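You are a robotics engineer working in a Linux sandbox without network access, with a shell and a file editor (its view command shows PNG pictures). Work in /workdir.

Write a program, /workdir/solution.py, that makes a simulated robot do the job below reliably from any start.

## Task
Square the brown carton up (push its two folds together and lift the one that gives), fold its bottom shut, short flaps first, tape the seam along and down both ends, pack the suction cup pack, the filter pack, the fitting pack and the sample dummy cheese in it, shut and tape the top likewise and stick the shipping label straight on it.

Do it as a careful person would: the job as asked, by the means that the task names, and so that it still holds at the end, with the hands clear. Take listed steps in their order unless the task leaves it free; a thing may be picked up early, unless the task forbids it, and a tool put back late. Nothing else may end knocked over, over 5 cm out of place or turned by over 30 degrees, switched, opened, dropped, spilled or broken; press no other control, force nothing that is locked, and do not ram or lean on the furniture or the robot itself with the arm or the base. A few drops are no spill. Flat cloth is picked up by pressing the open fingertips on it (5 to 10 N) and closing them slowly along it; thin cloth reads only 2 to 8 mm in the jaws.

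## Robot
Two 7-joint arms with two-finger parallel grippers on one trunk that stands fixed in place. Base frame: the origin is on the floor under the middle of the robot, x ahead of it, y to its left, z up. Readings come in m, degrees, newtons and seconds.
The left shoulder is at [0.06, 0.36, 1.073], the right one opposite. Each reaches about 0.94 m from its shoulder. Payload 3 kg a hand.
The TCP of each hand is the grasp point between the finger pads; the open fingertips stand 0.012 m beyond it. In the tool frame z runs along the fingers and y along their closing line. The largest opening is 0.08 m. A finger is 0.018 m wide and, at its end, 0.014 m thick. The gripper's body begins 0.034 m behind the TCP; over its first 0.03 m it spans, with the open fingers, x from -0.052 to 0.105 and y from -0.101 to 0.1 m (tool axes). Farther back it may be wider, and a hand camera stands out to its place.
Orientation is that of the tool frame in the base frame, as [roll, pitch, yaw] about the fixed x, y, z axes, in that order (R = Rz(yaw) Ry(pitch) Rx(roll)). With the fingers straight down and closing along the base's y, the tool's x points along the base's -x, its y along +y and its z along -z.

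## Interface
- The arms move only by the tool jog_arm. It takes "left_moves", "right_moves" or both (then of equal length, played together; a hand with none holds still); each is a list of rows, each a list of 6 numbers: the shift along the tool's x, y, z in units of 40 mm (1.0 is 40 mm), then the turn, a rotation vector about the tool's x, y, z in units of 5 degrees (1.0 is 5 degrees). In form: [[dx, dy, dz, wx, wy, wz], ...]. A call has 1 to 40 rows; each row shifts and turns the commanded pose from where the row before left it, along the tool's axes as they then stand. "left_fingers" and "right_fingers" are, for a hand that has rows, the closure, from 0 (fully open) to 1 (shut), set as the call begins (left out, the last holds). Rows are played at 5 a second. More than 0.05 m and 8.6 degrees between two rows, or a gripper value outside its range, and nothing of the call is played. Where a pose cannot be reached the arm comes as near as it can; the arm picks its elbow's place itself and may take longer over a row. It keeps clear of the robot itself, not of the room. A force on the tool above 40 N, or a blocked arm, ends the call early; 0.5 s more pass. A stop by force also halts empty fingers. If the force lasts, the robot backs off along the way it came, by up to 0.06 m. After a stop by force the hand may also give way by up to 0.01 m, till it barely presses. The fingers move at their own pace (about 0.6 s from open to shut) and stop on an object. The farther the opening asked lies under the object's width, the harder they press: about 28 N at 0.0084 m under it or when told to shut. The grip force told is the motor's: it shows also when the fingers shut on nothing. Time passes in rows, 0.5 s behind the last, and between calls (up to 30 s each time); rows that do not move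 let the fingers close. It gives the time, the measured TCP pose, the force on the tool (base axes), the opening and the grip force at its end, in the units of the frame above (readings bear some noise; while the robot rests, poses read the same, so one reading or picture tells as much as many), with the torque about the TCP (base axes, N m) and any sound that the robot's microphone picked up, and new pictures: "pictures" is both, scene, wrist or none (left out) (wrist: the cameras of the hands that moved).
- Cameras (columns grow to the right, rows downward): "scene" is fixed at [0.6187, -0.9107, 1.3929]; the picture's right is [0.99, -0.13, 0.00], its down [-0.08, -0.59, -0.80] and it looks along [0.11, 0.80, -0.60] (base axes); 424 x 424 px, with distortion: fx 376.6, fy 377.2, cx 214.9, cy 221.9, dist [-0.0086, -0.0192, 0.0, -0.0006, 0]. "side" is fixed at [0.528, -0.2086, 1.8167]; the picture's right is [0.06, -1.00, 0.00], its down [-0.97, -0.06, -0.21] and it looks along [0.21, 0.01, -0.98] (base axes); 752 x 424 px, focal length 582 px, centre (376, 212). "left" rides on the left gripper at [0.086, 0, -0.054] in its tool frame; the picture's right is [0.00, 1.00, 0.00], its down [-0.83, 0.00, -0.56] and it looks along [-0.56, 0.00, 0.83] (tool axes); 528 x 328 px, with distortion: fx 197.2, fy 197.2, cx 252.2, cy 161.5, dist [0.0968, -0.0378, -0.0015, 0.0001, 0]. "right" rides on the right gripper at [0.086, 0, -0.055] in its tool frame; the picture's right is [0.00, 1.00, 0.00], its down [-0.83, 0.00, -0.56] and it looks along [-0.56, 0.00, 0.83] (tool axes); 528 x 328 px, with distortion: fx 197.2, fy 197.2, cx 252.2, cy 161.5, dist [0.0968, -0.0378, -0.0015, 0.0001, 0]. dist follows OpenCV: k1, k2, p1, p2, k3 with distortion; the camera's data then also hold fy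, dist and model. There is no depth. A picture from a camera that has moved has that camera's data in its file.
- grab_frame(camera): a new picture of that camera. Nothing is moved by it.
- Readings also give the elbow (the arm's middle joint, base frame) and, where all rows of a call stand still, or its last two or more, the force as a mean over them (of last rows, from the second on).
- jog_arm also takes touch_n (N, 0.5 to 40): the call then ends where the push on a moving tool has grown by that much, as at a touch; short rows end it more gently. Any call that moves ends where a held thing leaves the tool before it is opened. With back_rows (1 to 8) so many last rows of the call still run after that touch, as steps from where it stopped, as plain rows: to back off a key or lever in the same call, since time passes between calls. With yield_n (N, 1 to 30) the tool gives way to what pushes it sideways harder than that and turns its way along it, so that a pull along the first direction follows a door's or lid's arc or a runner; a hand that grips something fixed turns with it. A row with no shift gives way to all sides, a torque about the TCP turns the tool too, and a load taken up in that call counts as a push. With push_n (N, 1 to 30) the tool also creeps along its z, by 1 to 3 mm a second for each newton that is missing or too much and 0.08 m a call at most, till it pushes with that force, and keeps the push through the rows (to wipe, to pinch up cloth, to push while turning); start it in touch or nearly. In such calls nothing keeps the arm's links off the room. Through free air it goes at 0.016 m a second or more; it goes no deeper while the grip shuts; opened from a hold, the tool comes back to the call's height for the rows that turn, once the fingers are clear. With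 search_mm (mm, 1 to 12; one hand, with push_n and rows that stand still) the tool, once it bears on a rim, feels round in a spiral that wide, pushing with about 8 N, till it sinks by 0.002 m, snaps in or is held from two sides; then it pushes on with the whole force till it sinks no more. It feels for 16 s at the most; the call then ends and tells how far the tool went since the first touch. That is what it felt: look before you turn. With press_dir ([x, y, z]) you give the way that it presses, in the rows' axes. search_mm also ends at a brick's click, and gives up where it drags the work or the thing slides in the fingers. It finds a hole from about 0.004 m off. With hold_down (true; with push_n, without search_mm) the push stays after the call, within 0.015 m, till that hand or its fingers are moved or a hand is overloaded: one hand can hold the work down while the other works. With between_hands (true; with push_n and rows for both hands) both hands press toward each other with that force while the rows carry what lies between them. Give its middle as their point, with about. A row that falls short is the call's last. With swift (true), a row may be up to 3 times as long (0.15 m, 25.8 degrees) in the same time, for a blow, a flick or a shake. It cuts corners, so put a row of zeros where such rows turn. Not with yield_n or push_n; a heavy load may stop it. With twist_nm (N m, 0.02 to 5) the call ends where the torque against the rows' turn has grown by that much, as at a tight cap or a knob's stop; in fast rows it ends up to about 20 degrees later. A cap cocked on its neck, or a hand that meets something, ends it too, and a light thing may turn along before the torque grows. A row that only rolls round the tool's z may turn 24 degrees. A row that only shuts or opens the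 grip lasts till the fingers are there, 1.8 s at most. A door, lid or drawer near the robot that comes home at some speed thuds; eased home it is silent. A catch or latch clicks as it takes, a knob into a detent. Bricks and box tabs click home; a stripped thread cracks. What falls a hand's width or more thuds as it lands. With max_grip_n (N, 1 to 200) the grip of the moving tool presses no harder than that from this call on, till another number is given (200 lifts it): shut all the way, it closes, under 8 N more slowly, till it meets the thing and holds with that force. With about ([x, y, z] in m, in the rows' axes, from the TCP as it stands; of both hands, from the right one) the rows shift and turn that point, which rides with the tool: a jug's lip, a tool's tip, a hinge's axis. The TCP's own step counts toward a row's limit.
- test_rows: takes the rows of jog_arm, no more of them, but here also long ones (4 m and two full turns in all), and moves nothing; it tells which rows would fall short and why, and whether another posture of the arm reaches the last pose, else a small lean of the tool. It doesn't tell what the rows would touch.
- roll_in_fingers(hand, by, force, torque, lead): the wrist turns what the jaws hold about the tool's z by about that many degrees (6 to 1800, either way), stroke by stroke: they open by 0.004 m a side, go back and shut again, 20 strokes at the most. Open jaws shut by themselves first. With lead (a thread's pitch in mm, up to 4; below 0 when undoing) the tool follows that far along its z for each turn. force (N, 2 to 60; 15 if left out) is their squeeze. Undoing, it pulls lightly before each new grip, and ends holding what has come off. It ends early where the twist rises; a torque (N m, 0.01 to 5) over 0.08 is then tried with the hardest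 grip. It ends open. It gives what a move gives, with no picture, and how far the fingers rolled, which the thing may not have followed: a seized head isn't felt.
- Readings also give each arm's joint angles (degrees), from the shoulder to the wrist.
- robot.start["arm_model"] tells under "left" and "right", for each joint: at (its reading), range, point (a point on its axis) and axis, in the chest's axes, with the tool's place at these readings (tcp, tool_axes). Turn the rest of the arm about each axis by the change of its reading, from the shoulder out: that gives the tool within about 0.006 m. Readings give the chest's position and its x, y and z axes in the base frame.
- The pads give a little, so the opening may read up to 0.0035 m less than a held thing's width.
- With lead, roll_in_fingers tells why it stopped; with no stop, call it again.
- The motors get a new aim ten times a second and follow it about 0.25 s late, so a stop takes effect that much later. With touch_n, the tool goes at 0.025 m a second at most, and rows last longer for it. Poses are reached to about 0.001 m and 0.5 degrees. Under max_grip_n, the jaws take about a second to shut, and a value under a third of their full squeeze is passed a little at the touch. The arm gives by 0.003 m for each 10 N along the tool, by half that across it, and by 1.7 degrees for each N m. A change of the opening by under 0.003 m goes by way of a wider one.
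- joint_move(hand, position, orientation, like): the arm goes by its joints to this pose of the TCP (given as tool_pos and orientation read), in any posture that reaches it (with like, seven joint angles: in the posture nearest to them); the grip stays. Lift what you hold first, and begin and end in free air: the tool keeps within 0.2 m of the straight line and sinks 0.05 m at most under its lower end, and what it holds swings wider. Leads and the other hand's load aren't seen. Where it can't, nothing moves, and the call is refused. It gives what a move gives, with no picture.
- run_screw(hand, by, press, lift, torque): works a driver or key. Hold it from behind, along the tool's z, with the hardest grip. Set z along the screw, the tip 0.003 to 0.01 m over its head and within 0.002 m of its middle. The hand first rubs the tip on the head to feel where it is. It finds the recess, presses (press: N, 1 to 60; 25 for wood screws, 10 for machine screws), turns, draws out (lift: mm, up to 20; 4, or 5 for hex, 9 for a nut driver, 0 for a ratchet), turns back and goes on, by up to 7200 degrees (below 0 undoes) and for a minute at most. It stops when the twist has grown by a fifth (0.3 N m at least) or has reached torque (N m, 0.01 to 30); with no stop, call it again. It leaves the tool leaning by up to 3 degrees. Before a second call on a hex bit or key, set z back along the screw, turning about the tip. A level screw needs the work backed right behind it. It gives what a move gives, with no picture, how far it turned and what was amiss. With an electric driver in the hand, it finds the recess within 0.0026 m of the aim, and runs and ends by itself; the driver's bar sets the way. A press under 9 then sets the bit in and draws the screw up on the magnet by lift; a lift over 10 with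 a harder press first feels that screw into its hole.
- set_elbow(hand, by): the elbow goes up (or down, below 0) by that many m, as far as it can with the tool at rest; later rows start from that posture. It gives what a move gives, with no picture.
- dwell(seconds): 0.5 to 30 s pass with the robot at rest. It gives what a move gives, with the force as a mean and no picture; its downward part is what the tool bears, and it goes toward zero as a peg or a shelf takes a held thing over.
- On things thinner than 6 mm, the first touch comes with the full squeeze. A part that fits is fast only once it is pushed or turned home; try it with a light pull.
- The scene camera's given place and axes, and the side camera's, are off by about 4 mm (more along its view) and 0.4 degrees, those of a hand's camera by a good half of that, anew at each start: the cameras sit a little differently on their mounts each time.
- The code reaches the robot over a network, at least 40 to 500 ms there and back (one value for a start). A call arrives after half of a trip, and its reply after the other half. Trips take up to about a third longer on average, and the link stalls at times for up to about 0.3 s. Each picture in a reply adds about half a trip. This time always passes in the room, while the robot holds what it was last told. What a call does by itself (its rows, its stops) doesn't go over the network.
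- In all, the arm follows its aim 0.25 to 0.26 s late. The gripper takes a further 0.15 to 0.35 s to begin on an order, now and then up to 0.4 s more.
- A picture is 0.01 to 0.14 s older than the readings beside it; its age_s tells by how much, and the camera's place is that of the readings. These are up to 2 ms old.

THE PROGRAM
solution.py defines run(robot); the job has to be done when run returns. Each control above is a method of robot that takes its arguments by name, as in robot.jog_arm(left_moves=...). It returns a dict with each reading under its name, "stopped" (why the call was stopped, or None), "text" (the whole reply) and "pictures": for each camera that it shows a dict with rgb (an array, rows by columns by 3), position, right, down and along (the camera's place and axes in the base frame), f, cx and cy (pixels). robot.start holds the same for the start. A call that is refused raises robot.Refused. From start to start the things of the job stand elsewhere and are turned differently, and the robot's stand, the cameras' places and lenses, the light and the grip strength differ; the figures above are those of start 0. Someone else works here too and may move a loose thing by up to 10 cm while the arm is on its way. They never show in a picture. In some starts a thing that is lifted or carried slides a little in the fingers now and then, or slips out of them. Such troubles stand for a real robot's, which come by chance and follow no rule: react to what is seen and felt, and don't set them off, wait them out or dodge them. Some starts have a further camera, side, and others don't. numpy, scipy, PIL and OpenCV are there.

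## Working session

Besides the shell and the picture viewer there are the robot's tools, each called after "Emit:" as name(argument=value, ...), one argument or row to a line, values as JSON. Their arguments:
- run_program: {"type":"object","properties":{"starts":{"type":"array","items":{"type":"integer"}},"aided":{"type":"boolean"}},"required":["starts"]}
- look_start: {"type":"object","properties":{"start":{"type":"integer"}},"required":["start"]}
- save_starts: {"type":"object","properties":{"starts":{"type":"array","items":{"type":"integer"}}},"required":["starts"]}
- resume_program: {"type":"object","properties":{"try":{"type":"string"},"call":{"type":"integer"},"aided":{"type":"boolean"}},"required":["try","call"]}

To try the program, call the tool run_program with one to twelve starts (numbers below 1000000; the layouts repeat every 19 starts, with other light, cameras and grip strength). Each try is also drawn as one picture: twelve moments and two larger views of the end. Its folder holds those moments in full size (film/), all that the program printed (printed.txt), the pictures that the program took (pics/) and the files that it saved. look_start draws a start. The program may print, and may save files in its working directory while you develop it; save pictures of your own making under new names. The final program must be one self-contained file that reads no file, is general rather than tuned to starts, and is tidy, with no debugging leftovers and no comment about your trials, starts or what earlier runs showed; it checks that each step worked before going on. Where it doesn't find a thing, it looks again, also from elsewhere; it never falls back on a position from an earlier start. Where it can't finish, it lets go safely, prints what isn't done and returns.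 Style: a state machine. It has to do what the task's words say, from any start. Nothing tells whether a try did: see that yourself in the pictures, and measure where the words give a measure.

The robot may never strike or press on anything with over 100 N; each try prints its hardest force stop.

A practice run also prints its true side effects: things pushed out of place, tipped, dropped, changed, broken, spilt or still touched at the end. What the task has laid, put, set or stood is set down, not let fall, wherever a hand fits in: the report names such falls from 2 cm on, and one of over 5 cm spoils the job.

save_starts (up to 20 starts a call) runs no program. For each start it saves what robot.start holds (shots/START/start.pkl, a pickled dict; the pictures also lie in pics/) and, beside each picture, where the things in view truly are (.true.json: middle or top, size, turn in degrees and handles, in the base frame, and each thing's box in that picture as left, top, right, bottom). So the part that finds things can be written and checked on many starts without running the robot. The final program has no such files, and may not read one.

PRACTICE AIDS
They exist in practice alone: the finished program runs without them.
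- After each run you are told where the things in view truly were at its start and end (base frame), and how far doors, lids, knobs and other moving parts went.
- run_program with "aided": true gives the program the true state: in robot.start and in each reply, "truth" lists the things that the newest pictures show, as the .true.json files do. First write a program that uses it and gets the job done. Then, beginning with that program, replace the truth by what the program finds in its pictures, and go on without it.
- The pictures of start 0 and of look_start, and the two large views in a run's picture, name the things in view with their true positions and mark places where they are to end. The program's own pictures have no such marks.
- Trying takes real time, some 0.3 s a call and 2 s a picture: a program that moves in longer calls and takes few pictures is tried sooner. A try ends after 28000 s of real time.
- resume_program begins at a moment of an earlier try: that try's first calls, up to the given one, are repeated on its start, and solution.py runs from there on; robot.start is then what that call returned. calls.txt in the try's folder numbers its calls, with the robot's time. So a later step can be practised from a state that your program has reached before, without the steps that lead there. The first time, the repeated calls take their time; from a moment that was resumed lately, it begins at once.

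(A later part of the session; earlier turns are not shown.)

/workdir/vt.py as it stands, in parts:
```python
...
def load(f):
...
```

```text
truly, at the end (base frame, m): brown carton middle [0.702, -0.349, 0.864], turned 0.0 degrees; suction cup pack middle [0.679, 0.108, 0.758], turned -149.0 degrees; brown carton inside top [0.703, -0.272, 0.906], turned 0.0 degrees; filter pack middle [0.581, 0.072, 0.76], turned -57.0 degrees; fitting pack middle [0.727, 0.279, 0.754], turned 126.0 degrees; sample dummy cheese middle [0.794, 0.072, 0.758], turned -120.0 degrees; shipping label middle [0.921, 0.101, 0.815], turned -82.0 degrees; brown carton front bottom flap middle [0.702, -0.379, 0.936], turned to -51.7 degrees (shut 90.0, open 0.0); brown carton left bottom flap middle [0.634, -0.274, 0.927], turned to 60.2 degrees (shut 90.0, open 0.0); blue tape gun middle [0.81, -0.512, 0.769], turned 30.0 degrees; brown carton right bottom flap middle [0.782, -0.271, 0.927], turned to 60.4 degrees (shut 90.0, open 0.0); brown carton front top flap middle [0.702, -0.348, 0.778], turned to 1.9 degrees (shut 90.0, open 0.0); brown carton back bottom flap middle [0.715, -0.194, 0.95], turned to -2.9 degrees (shut 90.0, open 0.0); brown carton left wall middle [0.601, -0.271, 0.864], turned to 85.7 degrees (shut 90.0, open 0.0); brown carton right wall middle [0.815, -0.273, 0.864], turned to 85.7 degrees (shut 90.0, open 0.0); label feeder middle [0.947, 0.105, 0.777], turned -82.0 degrees
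truly, parts that move: brown carton left bottom flap turns from 90 (shut) to 0 (open) degrees: 0 at the start, -5.1 to 108 on the way, 60.2 at the end; brown carton front bottom flap turns from 90 (shut) to 0 (open) degrees: 0 at the start, -104.6 to 0.4 on the way, -51.7 at the end; brown carton left wall turns from 90 (shut) to 0 (open) degrees: 2 at the start, 2 to 135 on the way, 85.7 at the end; brown carton back bottom flap turns from 90 (shut) to 0 (open) degrees: 0 at the start, -116.1 to 35.2 on the way, -2.9 at the end; brown carton left top flap turns from 90 (shut) to 0 (open) degrees: 0 at the start, 0 to 0 on the way, -0 at the end; brown carton back wall turns from 90 (shut) to 0 (open) degrees: 178 at the start, 45 to 178 on the way, 94.3 at the end; brown carton front top flap turns from 90 (shut) to 0 (open) degrees: 0 at the start, -3 to 14.5 on the way, 1.9 at the end; brown carton back top flap turns from 90 (shut) to 0 (open) degrees: 0 at the start, 0 to 1.7 on the way, 0.9 at the end
fold_left_flap: the left flap doesn't fold down
fold_short_flaps: stopped in row 3 (right hand): the force on the tool passed its limit at 42 N (the readings are from after the stop); the commanded pose is now the measured one
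fold_short_flaps: stopped in row 3 (right hand): the force on the tool passed its limit at 44 N (the readings are from after the stop); the commanded pose is now the measured one
fold_short_flaps: stopped in row 3 (right hand): the force on the tool passed its limit at 42 N (the readings are from after the stop); the commanded pose is now the measured one
fold_short_flaps: stopped in row 3 (right hand): the force on the tool passed its limit at 42 N (the readings are from after the stop); the commanded pose is now the measured one
Not done: shut and tape its bottom; pack the suction cup pack; pack the filter pack; pack the fitting pack; pack the sample dummy cheese; shut and tape its top; stick the label on

start 113: the program ran to its end; ended at 946 s after 380 calls; force stops 0; side effects: none; picture: runs/058_start113/film.png
truly, at the start (base frame, m): brown carton middle [0.715, -0.205, 0.742], turned -90.0 degrees; suction cup pack middle [0.605, 0.125, 0.758], turned -86.0 degrees; brown carton inside top [0.673, -0.205, 0.818], turned -90.0 degrees; filter pack middle [0.592, -0.041, 0.76], turned 154.0 degrees; fitting pack middle [0.694, 0.083, 0.754], turned -85.0 degrees; sample dummy cheese middle [0.772, -0.041, 0.758], turned 162.0 degrees; shipping label middle [0.87, 0.065, 0.815], turned -90.0 degrees; brown carton back bottom flap middle [0.629, -0.355, 0.751], turned to 0.0 degrees (shut 90.0, open 0.0); brown carton front bottom flap middle [0.629, -0.205, 0.742], turned to 0.0 degrees (shut 90.0, open 0.0); brown carton left bottom flap middle [0.632, -0.175, 0.748], turned to 0.0 degrees (shut 90.0, open 0.0); brown carton right bottom flap middle [0.632, -0.385, 0.744], turned to -0.0 degrees (shut 90.0, open 0.0); brown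 carton back wall middle [0.715, -0.355, 0.751], turned to 178.0 degrees (shut 90.0, open 0.0); brown carton left wall middle [0.715, -0.175, 0.748], turned to 2.0 degrees (shut 90.0, open 0.0); brown carton right wall middle [0.715, -0.386, 0.744], turned to 2.0 degrees (shut 90.0, open 0.0)
truly, at the end (base frame, m): brown carton middle [0.692, -0.284, 0.79], turned -179.0 degrees; suction cup pack middle [0.736, -0.205, 0.765], turned -179.0 degrees; brown carton inside top [0.69, -0.207, 0.748], turned -179.0 degrees; filter pack middle [0.646, -0.205, 0.767], turned 1.0 degrees; fitting pack middle [0.645, -0.208, 0.801], turned 1.0 degrees; sample dummy cheese middle [0.726, -0.204, 0.801], turned 111.0 degrees; shipping label middle [0.684, -0.236, 0.84], turned -87.0 degrees; blue tape gun middle [0.738, -0.637, 0.769], turned 11.0 degrees; label feeder middle [0.896, 0.065, 0.777], turned -90.0 degrees; brown carton back top flap middle [0.683, -0.169, 0.838], turned to 90.0 degrees (shut 90.0, open 0.0); brown carton back wall middle [0.682, -0.131, 0.79], turned to 92.5 degrees (shut 90.0, open 0.0); brown carton front top flap middle [0.691, -0.246, 0.838], turned to 90.1 degrees (shut 90.0, open 0.0)
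truly, parts that move: brown carton back bottom flap turns from 90 (shut) to 0 (open) degrees: 0 at the start, -110.7 to 90.3 on the way, 90 at the end; brown carton front bottom flap turns from 90 (shut) to 0 (open) degrees: 0 at the start, -108.6 to 90.3 on the way, 90 at the end; brown carton left bottom flap turns from 90 (shut) to 0 (open) degrees: 0 at the start, -6.4 to 108.2 on the way, 89.7 at the end; brown carton right bottom flap turns from 90 (shut) to 0 (open) degrees: -0 at the start, -0.7 to 106.4 on the way, 89.7 at the end; brown carton back wall turns from 90 (shut) to 0 (open) degrees: 178 at the start, 47.1 to 178 on the way, 92.5 at the end; brown carton left wall turns from 90 (shut) to 0 (open) degrees: 2 at the start, 2 to 132.9 on the way, 87.5 at the end; brown carton right wall turns from 90 (shut) to 0 (open) degrees: 2 at the start, 2 to 132.9 on the way, 87.5 at the end; brown carton right top flap turns from 90 (shut) to 0 (open) degrees: -0 at the start, -0 to 95.3 on the way, 89.8 at the end
pack: the right hand's jaws read 0.000 m instead of 0.050 m
aim_gun: stopped in row 13 (right hand): the held thing left the tool; the commanded pose is now the measured one
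The job is done.

start 114: the program ran to its end; ended at 507 s after 197 calls; force stops 0; side effects: none; picture: runs/058_start114/film.png
truly, at the start (base frame, m): brown carton middle [0.667, -0.21, 0.742], turned -76.0 degrees; suction cup pack middle [0.607, 0.105, 0.758], turned -22.0 degrees; brown carton inside top [0.627, -0.22, 0.818], turned -76.0 degrees; filter pack middle [0.691, 0.004, 0.76], turned 52.0 degrees; fitting pack middle [0.772, 0.056, 0.754], turned 77.0 degrees; sample dummy cheese middle [0.779, 0.196, 0.758], turned -177.0 degrees; shipping label middle [0.872, 0.017, 0.815], turned -88.0 degrees; brown carton left bottom flap middle [0.58, -0.201, 0.748], turned to 0.0 degrees (shut 90.0, open 0.0); brown carton front bottom flap middle [0.584, -0.231, 0.742], turned to 0.0 degrees (shut 90.0, open 0.0); brown carton left wall middle [0.66, -0.181, 0.748], turned to 2.0 degrees (shut 90.0, open 0.0); brown carton back bottom flap middle [0.62, -0.376, 0.751], turned to 0.0 degrees (shut 90.0, open 0.0); brown carton right bottom flap middle [0.631, -0.405, 0.744], turned to -0.0 degrees (shut 90.0, open 0.0); brown carton back wall middle [0.704, -0.355, 0.751], turned to 178.0 degrees (shut 90.0, open 0.0); brown carton left top flap middle [0.74, -0.161, 0.748], turned to 0.0 degrees (shut 90.0, open 0.0); brown carton front top flap middle [0.751, -0.189, 0.742], turned to 0.0 degrees (shut 90.0, open 0.0); brown carton right wall middle [0.711, -0.385, 0.744], turned to 2.0 degrees (shut 90.0, open 0.0)
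truly, at the end (base frame, m): brown carton middle [0.675, -0.284, 0.864], turned 2.0 degrees; suction cup pack middle [0.607, 0.105, 0.758], turned -22.0 degrees; brown carton inside top [0.672, -0.207, 0.906], turned 2.0 degrees; filter pack middle [0.695, 0.06, 0.76], turned 0.0 degrees; fitting pack middle [0.772, 0.056, 0.754], turned 77.0 degrees; sample dummy cheese middle [0.779, 0.196, 0.758], turned -177.0 degrees; shipping label middle [0.872, 0.017, 0.815], turned -88.0 degrees; brown carton back bottom flap middle [0.675, -0.158, 0.938], turned to 46.8 degrees (shut 90.0, open 0.0); brown carton front bottom flap middle [0.674, -0.257, 0.939], turned to 44.5 degrees (shut 90.0, open 0.0); brown carton back wall middle [0.674, -0.13, 0.864], turned to 91.8 degrees (shut 90.0, open 0.0); label feeder middle [0.898, 0.017, 0.777], turned -88.0 degrees; brown carton left bottom flap middle [0.606, -0.21, 0.909], turned to 88.1 degrees (shut 90.0, open 0.0); brown carton back top flap middle [0.674, -0.131, 0.778], turned to 1.3 degrees (shut 90.0, open 0.0); brown carton front top flap middle [0.675, -0.283, 0.778], turned to 0.2 degrees (shut 90.0, open 0.0)
truly, parts that move: brown carton left bottom flap turns from 90 (shut) to 0 (open) degrees: 0 at the start, -3.7 to 106.9 on the way, 88.1 at the end; brown carton front bottom flap turns from 90 (shut) to 0 (open) degrees: 0 at the start, -111.3 to 90.3 on the way, 44.5 at the end; brown carton left wall turns from 90 (shut) to 0 (open) degrees: 2 at the start, 2 to 135 on the way, 88.2 at the end; brown carton back bottom flap turns from 90 (shut) to 0 (open) degrees: 0 at the start, -105.9 to 90.3 on the way, 46.8 at the end; brown carton right bottom flap turns from 90 (shut) to 0 (open) degrees: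 -0 at the start, -2 to 112 on the way, 88.2 at the end; brown carton back wall turns from 90 (shut) to 0 (open) degrees: 178 at the start, 45 to 178 on the way, 91.8 at the end; brown carton left top flap turns from 90 (shut) to 0 (open) degrees: 0 at the start, 0 to 0 on the way, 0 at the end; brown carton front top flap turns from 90 (shut) to 0 (open) degrees: 0 at the start, -0.1 to 2.3 on the way, 0.2 at the end
aim_gun: stopped in row 9 (right hand): the held thing left the tool; the commanded pose is now the measured one
tape_far_half: the tape gun's roller has missed the carton
fetch_gun: the tape gun is not to be seen
fetch_gun: the tape gun is not to be seen
fetch_gun: the tape gun is not to be seen
fetch_gun: the tape gun is not to be seen
Not done: shut and tape its bottom; pack the suction cup pack; pack the filter pack; pack the fitting pack; pack the sample dummy cheese; shut and tape its top; stick the label on; put the tape gun back
```

```bash
cd /workdir; grep -n -A32 "STATE take_label" runs/058_start110/log.txt | cut -c1-250 | head -60
```

```text
463:STATE take_label_top call 345 t=957 05:35:17
464-# 346 travel:1257 t=963 R[0.659 -0.598 1.083] F[-0.5 0.5 0.1] w0.0801 g0 q[-15 27 -7 77 -2 90 -21]
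465-# 347 travel:1257 t=966 L[0.739 0.094 0.960] F[-0.2 0.8 0.0] w0.0797 g0 q[18 53 4 52 2 89 21]
466-# 348 look left ['take_label', 'look_from']
467-    find shipping label at 0.902 0.055 yaw -15 score 0.72
468-# 349 travel:1257 t=972 L[0.818 0.076 0.827] F[-1.0 0.2 0.2] w0.0398 g0 q[37 63 -29 84 -30 -19 -36]
469-# 350 reach_in:1281 t=974 L[0.850 0.069 0.821] F[-0.1 0.5 -0.1] w0.0398 g0 q[29 67 -20 73 -34 -12 -38]
470-# 351 take_label:2082 t=976 L[0.852 0.069 0.838] F[0.8 -1.5 5.4] w0.0004 g37 q[31 66 -23 74 -33 -13 -37] STOP stopped in row 3 (left hand): the force on the tool passed its limit at 40 N (the readings are from after the stop); the commanded pose 
471-PRINT take_label: stopped in row 3 (left hand): the force on the tool passed its limit at 40 N (the readings are from after the stop); the commanded pose is now the measured one
472-# 352 open_and_rise:1239 t=978 R[0.659 -0.598 1.083] F[-0.5 -0.1 0.0] w0.0801 g0 q[-15 27 -7 77 -2 90 -21]
473-# 353 open_and_rise:1239 t=980 L[0.853 0.069 0.839] F[-0.5 -0.1 0.5] w0.0201 g0 q[30 66 -22 73 -34 -13 -38]
474-# 354 open_and_rise:1241 t=982 L[0.821 0.076 0.875] F[-0.4 -0.2 0.9] w0.0201 g0 q[36 57 -27 87 -34 -17 -36]
475-# 355 travel:1257 t=987 L[0.663 0.179 1.080] F[0.3 -0.2 0.7] w0.0201 g0 q[9 24 8 82 1 89 17]
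476:STATE take_label_top call 355 t=987 05:35:51
477-# 356 travel:1257 t=990 L[0.738 0.093 0.961] F[-0.5 0.1 0.8] w0.0801 g0 q[16 53 8 51 -1 90 22]
478-# 357 look left ['take_label', 'look_from']
479-    find shipping label NONE
480-# 358 travel:1257 t=993 L[0.716 0.112 1.074] F[-0.1 0.9 0.3] w0.0801 g0 q[15 44 8 52 0 99 22]
481-# 359 look left ['search', 'look_from']
482-    find shipping label NONE
483-# 360 travel:1257 t=996 L[0.664 0.279 1.084] F[0.7 -0.2 0.0] w0.0801 g0 q[3 20 5 87 0 88 8]
484-# 361 travel:1257 t=1000 R[0.721 -0.108 1.075] F[0.0 0.2 -0.1] w0.0801 g0 q[16 46 6 47 1 101 21]
485-# 362 look right ['search', 'look_from']
486-    find shipping label NONE
487-# 363 travel:1257 t=1004 R[0.656 -0.597 1.083] F[-0.5 0.1 0.5] w0.0801 g0 q[-15 26 -7 78 -2 90 -21]
488-# 364 travel:1257 t=1006 L[0.743 0.221 1.078] F[-0.1 -0.7 -1.4] w0.0801 g0 q[8 43 6 52 -1 100 12]
489-# 365 look left ['search', 'look_from']
490-    find shipping label NONE
491-PRINT take_label: the label is not to be seen
492-# 366 open_and_rise:1239 t=1008 R[0.656 -0.597 1.083] F[0.5 -0.5 -0.1] w0.0801 g0 q[-15 26 -7 78 -2 90 -21]
493-# 367 open_and_rise:1239 t=1010 L[0.743 0.221 1.078] F[0.1 -0.2 0.4] w0.0801 g0 q[8 43 6 52 -1 100 12]
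494:STATE take_label_top call 367 t=1010 05:36:24
495-# 368 travel:1257 t=1012 L[0.739 0.092 0.963] F[0.5 0.3 -0.3] w0.0801 g0 q[16 54 7 50 -0 90 22]
496-# 369 look left ['take_label', 'look_from']
497-    find shipping label NONE
498-# 370 travel:1257 t=1015 L[0.713 0.113 1.075] F[-0.1 0.4 0.6] w0.0801 g0 q[15 42 8 55 0 98 21]
499-# 371 look left ['search', 'look_from']
500-    find shipping label NONE
501-# 372 travel:1257 t=1018 L[0.666 0.277 1.082] F[-0.3 0.1 0.6] w0.0801 g0 q[4 21 4 86 1 88 8]
502-# 373 travel:1257 t=1022 R[0.723 -0.115 1.070] F[-0.1 0.0 -0.7] w0.0801 g0 q[16 46 6 48 1 100 20]
503-# 374 look right ['search', 'look_from']
504-    find shipping label NONE
505-# 375 travel:1257 t=1026 R[0.656 -0.598 1.083] F[0.0 -0.3 1.0] w0.0801 g0 q[-15 27 -7 78 -2 90 -21]
506-# 376 travel:1257 t=1028 L[0.745 0.220 1.079] F[0.1 -0.1 -0.7] w0.0801 g0 q[8 44 5 50 -0 101 12]
507-# 377 look left ['search', 'look_from']
508-    find shipping label NONE
509-PRINT take_label: the label is not to be seen
510-# 378 open_and_rise:1239 t=1030 R[0.656 -0.599 1.083] F[-0.9 1.0 -0.3] w0.0801 g0 q[-15 27 -7 78 -2 90 -21]
511-# 379 open_and_rise:1239 t=1032 L[0.744 0.220 1.080] F[-0.1 0.1 1.4] w0.0801 g0 q[8 44 5 50 -0 101 12]
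512:STATE take_label_top call 379 t=1032 05:36:51
513-# 380 travel:1257 t=1034 L[0.738 0.096 0.957] F[-0.3 0.1 0.7] w0.0801 g0 q[16 52 7 54 0 88 21]
514-# 381 look left ['take_label', 'look_from']
515-    find shipping label NONE
516-# 382 travel:1257 t=1037 L[0.713 0.110 1.075] F[-0.2 0.7 0.0] w0.0801 g0 q[16 42 7 53 1 98 22]
517-# 383 look left ['search', 'look_from']
518-    find shipping label NONE
519-# 384 travel:1257 t=1040 L[0.666 0.282 1.083] F[0.8 0.1 -0.3] w0.0801 g0 q[4 21 3 86 1 88 7]
520-# 385 travel:1257 t=1044 R[0.714 -0.115 1.070] F[0.3 -0.5 -0.9] w0.0801 g0 q[16 42 6 54 1 98 21]
521-# 386 look right ['search', 'look_from']
522-    find shipping label NONE
```

```bash
cd /workdir; awk '/STATE true_up/{f=1} f' runs/058_start112/log.txt | cut -c1-270 | head -90
```

```text
STATE true_up call 33 t=104 05:16:01
# 34 travel:1257 t=106 L[0.664 0.181 1.080] F[0.3 -0.1 -1.3] w0.0400 g0 q[8 24 9 82 1 88 16]
# 35 travel:1257 t=110 R[0.714 -0.207 1.095] F[0.5 0.3 -0.3] w0.0800 g0 q[14 34 -4 63 5 97 11]
# 36 look right ['see_box', 'look_from']
    box [ 0.7158 -0.2096  0.9118] yaw 0.0 skew -26.6 score 0.68 up 0.03
# 37 travel:1257 t=116 L[0.669 -0.141 1.017] F[-0.3 -0.4 -0.3] w0.0361 g0 q[37 38 6 76 -26 50 56] R[0.761 -0.281 1.018] F[0.0 0.0 0.0] w0.0356 g0 q[-10 31 21 85 -12 64 -167]
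# 38 reach_in:1281 t=119 L[0.669 -0.142 0.973] F[0.1 0.8 -0.5] w0.0361 g0 q[38 41 5 78 -28 45 58] R[0.761 -0.278 0.973] F[0.0 0.3 -0.3] w0.0356 g0 q[-8 33 18 88 -12 58 -167]
# 39 true_up:1607 t=120 L[0.670 -0.141 0.973] F[0.5 -0.8 0.7] w0.0033 g26 q[38 41 5 79 -28 45 58] R[0.761 -0.278 0.974] F[-0.1 -0.5 1.0] w0.0029 g26 q[-8 33 18 88 -12 59 -167]
# 40 true_up:1611 t=126 L[0.508 -0.155 0.980] F[2.0 0.1 -0.7] w0.0033 g26 q[46 23 6 106 -33 41 75] R[0.774 -0.264 0.979] F[-2.5 0.6 -0.1] w0.0029 g26 q[-6 36 18 83 -12 62 -166]
# 41 wait:267 t=138 L[0.508 -0.155 0.980] F[2.4 -0.6 -1.4] w0.0033 g26 q[46 23 6 106 -33 41 75] R[0.774 -0.264 0.978] F[-2.9 -0.9 -0.7] w0.0029 g26 q[-6 36 18 82 -12 62 -166]
# 42 true_up:1613 t=142 L[0.612 -0.134 0.974] F[0.0 0.5 0.8] w0.0033 g26 q[40 32 5 93 -29 41 63] R[0.774 -0.286 0.974] F[-0.7 0.2 1.9] w0.0029 g26 q[-8 36 18 84 -12 61 -168]
# 43 true_up:1614 t=143 L[0.611 -0.134 0.971] F[-0.6 -0.2 0.3] w0.0283 g0 q[40 32 5 93 -29 41 64] R[0.775 -0.286 0.973] F[0.0 0.0 -0.1] w0.0284 g0 q[-8 36 18 84 -12 61 -167]
# 44 true_up:1615 t=145 L[0.612 -0.133 1.022] F[1.4 -0.1 0.0] w0.0283 g0 q[40 28 6 91 -28 46 61] R[0.774 -0.287 1.024] F[0.7 0.6 -0.8] w0.0284 g0 q[-8 33 19 80 -11 66 -168]
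STATE true_up call 44 t=145 05:16:52
# 45 travel:1257 t=147 L[0.662 0.182 1.080] F[-0.3 -0.3 -1.2] w0.0283 g0 q[11 24 5 83 2 88 15]
# 46 travel:1257 t=153 R[0.698 -0.210 1.094] F[0.0 -0.3 0.9] w0.0797 g0 q[14 30 -3 71 5 94 11]
# 47 look right ['see_box', 'look_from']
    box [ 0.6916 -0.2104  0.9118] yaw -0.2 skew 1.3 score 0.60 up 0.03
STATE spread_flaps call 47 t=153 05:16:59
# 48 travel:1257 t=158 L[0.681 -0.157 1.009] F[0.6 0.6 0.5] w0.0480 g0 q[17 46 28 70 6 49 -59] R[0.675 -0.266 1.007] F[-0.4 -0.2 -0.1] w0.0478 g0 q[-7 17 10 109 33 58 -106]
# 49 reach_in:1281 t=160 L[0.675 -0.155 0.974] F[0.8 -0.6 2.2] w0.0481 g0 q[17 47 28 74 7 45 -61] R[0.678 -0.265 0.975] F[-0.1 -0.7 0.7] w0.0478 g0 q[-7 20 10 109 33 55 -108]
# 50 spread_flaps:1628 t=164 L[0.676 -0.078 0.911] F[0.7 0.6 7.9] w0.0483 g0 q[23 47 16 74 -9 57 -52] R[0.676 -0.344 0.909] F[0.6 -0.9 3.1] w0.0478 g0 q[2 23 -2 112 8 45 -95]
# 51 spread_flaps:1632 t=165 L[0.675 -0.078 0.986] F[0.8 -0.4 -1.3] w0.0484 g0 q[23 42 17 71 -8 65 -52] R[0.677 -0.344 0.986] F[0.7 0.5 0.0] w0.0478 g0 q[2 17 -2 109 7 54 -93]
STATE fold_short_flaps call 51 t=165 05:17:12
# 52 travel:1257 t=169 L[0.665 0.180 1.083] F[-1.1 0.8 0.3] w0.0484 g0 q[14 25 1 81 4 90 15] R[0.662 -0.599 1.082] F[0.1 0.0 0.4] w0.0478 g0 q[-6 29 -19 76 3 90 -24]
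# 53 travel:1257 t=172 L[0.537 -0.212 0.964] F[-0.1 -0.1 0.0] w0.0564 g0 q[56 33 -2 96 -61 40 100]
# 54 travel:1257 t=176 R[0.820 -0.311 1.009] F[1.0 -0.7 -1.2] w0.0558 g0 q[9 45 -10 60 7 75 1]
# 55 fold_short_flaps:1646 t=179 R[0.817 -0.212 1.001] F[0.1 0.0 0.0] w0.0558 g0 q[8 48 5 56 -4 76 13]
# 56 reach_in:1281 t=182 L[0.556 -0.209 0.964] F[-0.1 -0.5 -0.1] w0.0564 g0 q[76 37 -29 96 -41 30 89] R[0.819 -0.210 0.967] F[0.1 0.2 0.0] w0.0558 g0 q[8 50 5 58 -4 72 13]
# 57 fold_short_flaps:1649 t=186 L[0.616 -0.210 0.931] F[-0.1 -1.0 5.4] w0.0564 g0 q[69 47 -27 85 -37 28 85] R[0.759 -0.210 0.929] F[-3.0 0.3 4.4] w0.0558 g0 q[6 38 7 84 -5 58 15]
# 58 fold_short_flaps:1650 t=187 L[0.614 -0.209 0.914] F[0.7 -0.5 5.6] w0.0565 g0 q[69 48 -27 85 -38 27 86] R[0.763 -0.210 0.914] F[-4.1 -0.4 6.4] w0.0558 g0 q[6 40 7 84 -6 57 15]
# 59 wait:267 t=190 L[0.614 -0.209 0.914] F[1.4 0.1 5.2] w0.0565 g0 q[69 48 -27 85 -38 27 86] R[0.763 -0.210 0.914] F[-4.8 -0.5 6.0] w0.0558 g0 q[6 40 7 84 -6 57 15]
# 60 fold_short_flaps:1654 t=191 L[0.613 -0.209 0.940] F[-1.3 0.9 1.2] w0.0564 g0 q[69 45 -26 86 -37 29 84] R[0.763 -0.211 0.946] F[0.2 -0.7 0.4] w0.0558 g0 q[6 38 7 82 -5 60 15]
# 61 fold_short_flaps:1655 t=193 R[0.818 -0.211 0.998] F[0.0 -0.5 0.2] w0.0558 g0 q[8 49 7 56 -5 76 14]
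# 62 travel:1257 t=197 R[0.667 -0.602 1.083] F[-0.3 0.6 0.2] w0.0558 g0 q[-18 29 -2 74 -4 91 -20]
# 63 fold_short_flaps:1657 t=199 L[0.538 -0.211 0.966] F[0.2 -0.5 0.5] w0.0564 g0 q[79 36 -30 98 -42 31 91]
STATE fold_left_flap call 63 t=199 05:17:46
# 64 travel:1257 t=203 L[0.711 -0.038 0.934] F[-0.3 0.4 0.8] w0.0241 g0 q[1 45 32 88 27 38 -88] R[0.691 -0.254 0.978] F[-0.4 0.3 0.0] w0.0796 g0 q[-6 22 18 104 -8 55 -75]
# 65 fold_left_flap:1666 t=206 R[0.691 -0.255 0.918] F[1.4 -1.0 3.8] w0.0795 g0 q[-8 27 18 106 -11 48 -74]
# 66 fold_down:1685 t=209 L[0.713 -0.137 0.970] F[0.4 3.0 0.4] w0.0244 g0 q[7 53 37 76 30 36 -86]
# 67 fold_down:1686 t=211 L[0.714 -0.157 0.960] F[0.8 3.8 4.5] w0.0242 g0 q[10 56 36 72 28 36 -85] STOP touch
PRINT fold_left_flap: the left flap doesn't fold down
# 68 open_and_rise:1239 t=213 R[0.692 -0.258 0.918] F[-2.7 -1.0 4.3] w0.0799 g0 q[-8 27 18 106 -11 48 -74]
# 69 open_and_rise:1241 t=214 R[0.691 -0.258 0.973] F[0.5 -0.2 0.2] w0.0799 g0 q[-8 22 20 104 -9 55 -75]
# 70 travel:1257 t=218 R[0.662 -0.601 1.080] F[0.4 -1.5 0.0] w0.0799 g0 q[-19 28 -2 76 -4 90 -20]
# 71 open_and_rise:1239 t=220 L[0.712 -0.159 0.957] F[-0.6 -0.1 0.5] w0.0438 g0 q[10 56 36 72 28 36 -85]
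# 72 open_and_rise:1241 t=221 L[0.713 -0.126 0.996] F[0.6 -0.1 0.3] w0.0438 g0 q[5 50 38 77 30 38 -86]
# 73 travel:1257 t=225 L[0.663 0.180 1.084] F[0.2 0.0 -0.3] w0.0438 g0 q[10 24 7 81 2 89 16]
STATE see_again call 73 t=225 05:18:16
# 74 travel:1257 t=228 R[0.699 -0.211 1.092] F[-0.2 -0.6 0.0] w0.0799 g0 q[6 31 9 70 -1 94 14]
# 75 look right ['see_box', 'look_from']
    box [ 0.6906 -0.2088  0.9118] yaw -5.2 skew 1.3 score 0.33 folding 0.018
    box [ 0.688  -0.2426  0.9118] yaw -3.2 skew 1.3 score 0.53 folding 0.11
STATE fold_short_flaps call 75 t=228 05:18:21
# 76 travel:1257 t=232 R[0.662 -0.599 1.083] F[-0.2 0.1 0.5] w0.0799 g0 q[-18 28 -3 76 -4 91 -20]
# 77 travel:1257 t=236 L[0.533 -0.234 0.962] F[-0.6 0.9 0.2] w0.0562 g0 q[54 35 2 92 -63 41 98]
# 78 travel:1257 t=239 R[0.805 -0.348 1.009] F[-0.4 -0.8 1.5] w0.0555 g0 q[-1 40 3 68 -2 71 5]
# 79 fold_short_flaps:1646 t=242 R[0.817 -0.251 1.002] F[-0.2 0.0 -0.4] w0.0555 g0 q[6 46 4 60 -3 74 13]
# 80 reach_in:1281 t=244 L[0.554 -0.235 0.964] F[0.1 -0.3 0.1] w0.0562 g0 q[53 37 2 89 -62 39 95] R[0.816 -0.250 0.968] F[-0.1 0.8 0.4] w0.0555 g0 q[6 47 4 63 -3 70 13]
# 81 fold_short_flaps:1649 t=248 L[0.606 -0.241 0.936] F[-10.9 3.6 12.6] w0.0562 g0 q[51 47 0 78 -61 40 93] R[0.761 -0.247 0.949] F[11.0 -2.7 32.4] w0.0561 g1 q[3 35 7 87 -1 57 14]
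# 82 fold_short_flaps:1650 t=249 L[0.607 -0.240 0.932] F[0.3 -0.4 0.8] w0.0563 g0 q[52 47 0 78 -61 39 93] R[0.762 -0.247 0.949] F[-0.2 0.3 1.5] w0.0560 g0 q[2 35 8 87 -1 57 13] STOP stopped in row 3 (right hand): the force on the tool passed its limit at 42 N (the readi
PRINT fold_short_flaps: stopped in row 3 (right hand): the force on the tool passed its limit at 42 N (the readings are from after the stop); the commanded pose is now the measured one
# 83 open_and_rise:1239 t=251 R[0.763 -0.247 0.949] F[0.4 0.1 1.9] w0.0758 g0 q[2 35 8 87 -1 57 13]
# 84 open_and_rise:1241 t=252 R[0.762 -0.250 1.003] F[-0.4 -1.0 0.3] w0.0758 g0 q[2 32 8 84 -1 63 13]
# 85 travel:1257 t=255 R[0.660 -0.599 1.079] F[1.3 0.5 -0.8] w0.0758 g0 q[-18 27 -2 78 -4 89 -20]
# 86 open_and_rise:1239 t=257 L[0.607 -0.240 0.932] F[-0.1 0.2 1.5] w0.0759 g0 q[51 47 0 78 -61 39 93]
# 87 open_and_rise:1241 t=258 L[0.578 -0.240 0.975] F[0.9 -0.2 -0.3] w0.0764 g0 q[53 40 1 84 -60 42 93]
# 88 travel:1257 t=262 L[0.662 0.180 1.084] F[-0.6 -0.6 0.4] w0.0764 g0 q[9 24 8 82 1 89 17]
STATE see_again call 88 t=262 05:18:55
# 89 travel:1257 t=265 R[0.693 -0.243 1.097] F[0.2 -0.9 0.0] w0.0798 g0 q[4 28 8 74 -1 93 12]
# 90 look right ['see_box', 'look_from']
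    box [ 0.693  -0.2526  0.9118] yaw -4.5 skew 1.3 score 0.51 folding 0.018
STATE fold_short_flaps call 90 t=265 05:18:59
# 91 travel:1257 t=269 R[0.664 -0.599 1.078] F[0.4 -0.1 0.4] w0.0798 g0 q[-17 28 -3 76 -4 90 -20]
# 92 travel:1257 t=272 L[0.540 -0.240 0.963] F[0.1 0.0 0.1] w0.0563 g0 q[54 36 2 90 -63 40 96]
# 93 travel:1257 t=276 R[0.811 -0.367 1.010] F[-0.1 1.4 -0.1] w0.0556 g0 q[-2 42 2 66 -1 72 5]
# 94 fold_short_flaps:1646 t=279 R[0.821 -0.262 1.003] F[-0.2 1.0 0.0] w0.0556 g0 q[6 47 3 57 -2 76 13]
# 95 reach_in:1281 t=282 L[0.559 -0.242 0.964] F[-0.6 -0.6 -0.4] w0.0563 g0 q[52 38 2 87 -62 39 94] R[0.820 -0.261 0.967] F[0.1 0.9 0.2] w0.0556 g0 q[6 48 3 62 -2 70 13]
# 96 fold_short_flaps:1649 t=286 L[0.612 -0.249 0.934] F[-10.0 2.0 9.3] w0.0561 g0 q[51 48 1 75 -60 39 90] R[0.766 -0.259 0.950] F[11.3 -0.9 33.5] w0.0568 g2 q[3 36 6 86 -1 58 14]
# 97 fold_short_flaps:1650 t=287 L[0.614 -0.247 0.930] F[1.2 0.0 1.3] w0.0563 g0 q[51 49 1 75 -60 39 91] R[0.768 -0.257 0.949] F[1.1 -0.2 2.6] w0.0557 g0 q[2 36 6 86 -1 57 14] STOP stopped in row 3 (right hand): the force on the tool passed its limit at 44 N (the readin
PRINT fold_short_flaps: stopped in row 3 (right hand): the force on the tool passed its limit at 44 N (the readings are from after the stop); the commanded pose is now the measured one
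# 98 open_and_rise:1239 t=288 R[0.768 -0.258 0.949] F[0.4 0.3 3.2] w0.0757 g0 q[3 36 6 86 -1 58 14]
# 99 open_and_rise:1241 t=290 R[0.766 -0.261 1.003] F[-0.7 0.9 0.3] w0.0757 g0 q[2 32 6 83 -1 64 14]
# 100 travel:1257 t=293 R[0.664 -0.600 1.083] F[0.0 0.2 0.8] w0.0757 g0 q[-18 28 -3 75 -4 91 -20]
# 101 open_and_rise:1239 t=294 L[0.613 -0.248 0.930] F[-0.1 0.9 2.8] w0.0759 g0 q[51 48 1 75 -60 39 91]
# 102 open_and_rise:1241 t=296 L[0.585 -0.247 0.973] F[-0.4 -0.2 0.4] w0.0761 g0 q[52 41 2 81 -60 41 91]
# 103 travel:1257 t=299 L[0.662 0.178 1.082] F[0.4 0.1 0.2] w0.0761 g0 q[7 24 10 82 0 89 17]
STATE see_again call 103 t=299 05:19:31
# 104 travel:1257 t=302 R[0.697 -0.249 1.092] F[0.6 0.3 0.0] w0.0796 g0 q[4 28 7 74 -1 93 11]
# 105 look right ['see_box', 'look_from']
```

```bash
cd /workdir; ls runs/058_start112/pics | head -40; ls runs/058_start112/film; cat mont.py; python3 - <<'E'
import cv2,glob,numpy as np,pickle,os
os.system('rm -f v/a.png')
ims=[]
for n in (47,75,90,105):
    p=pickle.load(open('runs/058_start112/shot_%03d_right.pkl'%n,'rb')); im=cv2.imdecode(p['rgb'],1)[:,:,::-1]
    ims.append(cv2.resize(im[20:300,90:440],None,fx=2,fy=2,interpolation=cv2.INTER_CUBIC))
cv2.imwrite('v/a.png',np.vstack([np.hstack(ims[:2]),np.hstack(ims[2:])]))
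E
```

```text
000_left.json
000_left.png
000_right.json
000_right.png
000_scene.json
000_scene.png
000_side.json
000_side.png
005_right.json
005_right.png
006_left.json
006_left.png
008_right.json
008_right.png
015_right.json
015_right.png
024_right.json
024_right.png
048_right.json
048_right.png
063_right.json
063_right.png
098_right.json
098_right.png
115_right.json
115_right.png
133_right.json
133_right.png
149_right.json
149_right.png
00_0s.png
01_32s.png
02_57s.png
03_83s.png
04_110s.png
05_139s.png
06_158s.png
07_190s.png
08_228s.png
09_269s.png
10_321s.png
11_371s.png
import sys,glob
from PIL import Image, ImageDraw
# usage: mont.py out cols scale files...
out,cols,sc=sys.argv[1],int(sys.argv[2]),float(sys.argv[3]); fs=sys.argv[4:]
ims=[]
for f in fs:
    crop=None
    if '@' in f: f,c=f.split('@'); crop=tuple(map(int,c.split(',')))
    im=Image.open(f).convert('RGB')
    if f.endswith(('left.png','right.png')) and crop is None: im=im.rotate(180)
    if crop: im=im.crop(crop)
    im=im.resize((int(im.width*sc),int(im.height*sc)),Image.LANCZOS)
    ImageDraw.Draw(im).text((3,3),f.split('/')[-1][:-4],fill=(255,255,0)); ims.append(im)
w=max(i.width for i in ims); h=max(i.height for i in ims)
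W=Image.new('RGB',(w*min(cols,len(ims)),h*((len(ims)+cols-1)//cols)))
for i,im in enumerate(ims): W.paste(im,((i%cols)*w,(i//cols)*h))
W.save(out); print(W.size)
```

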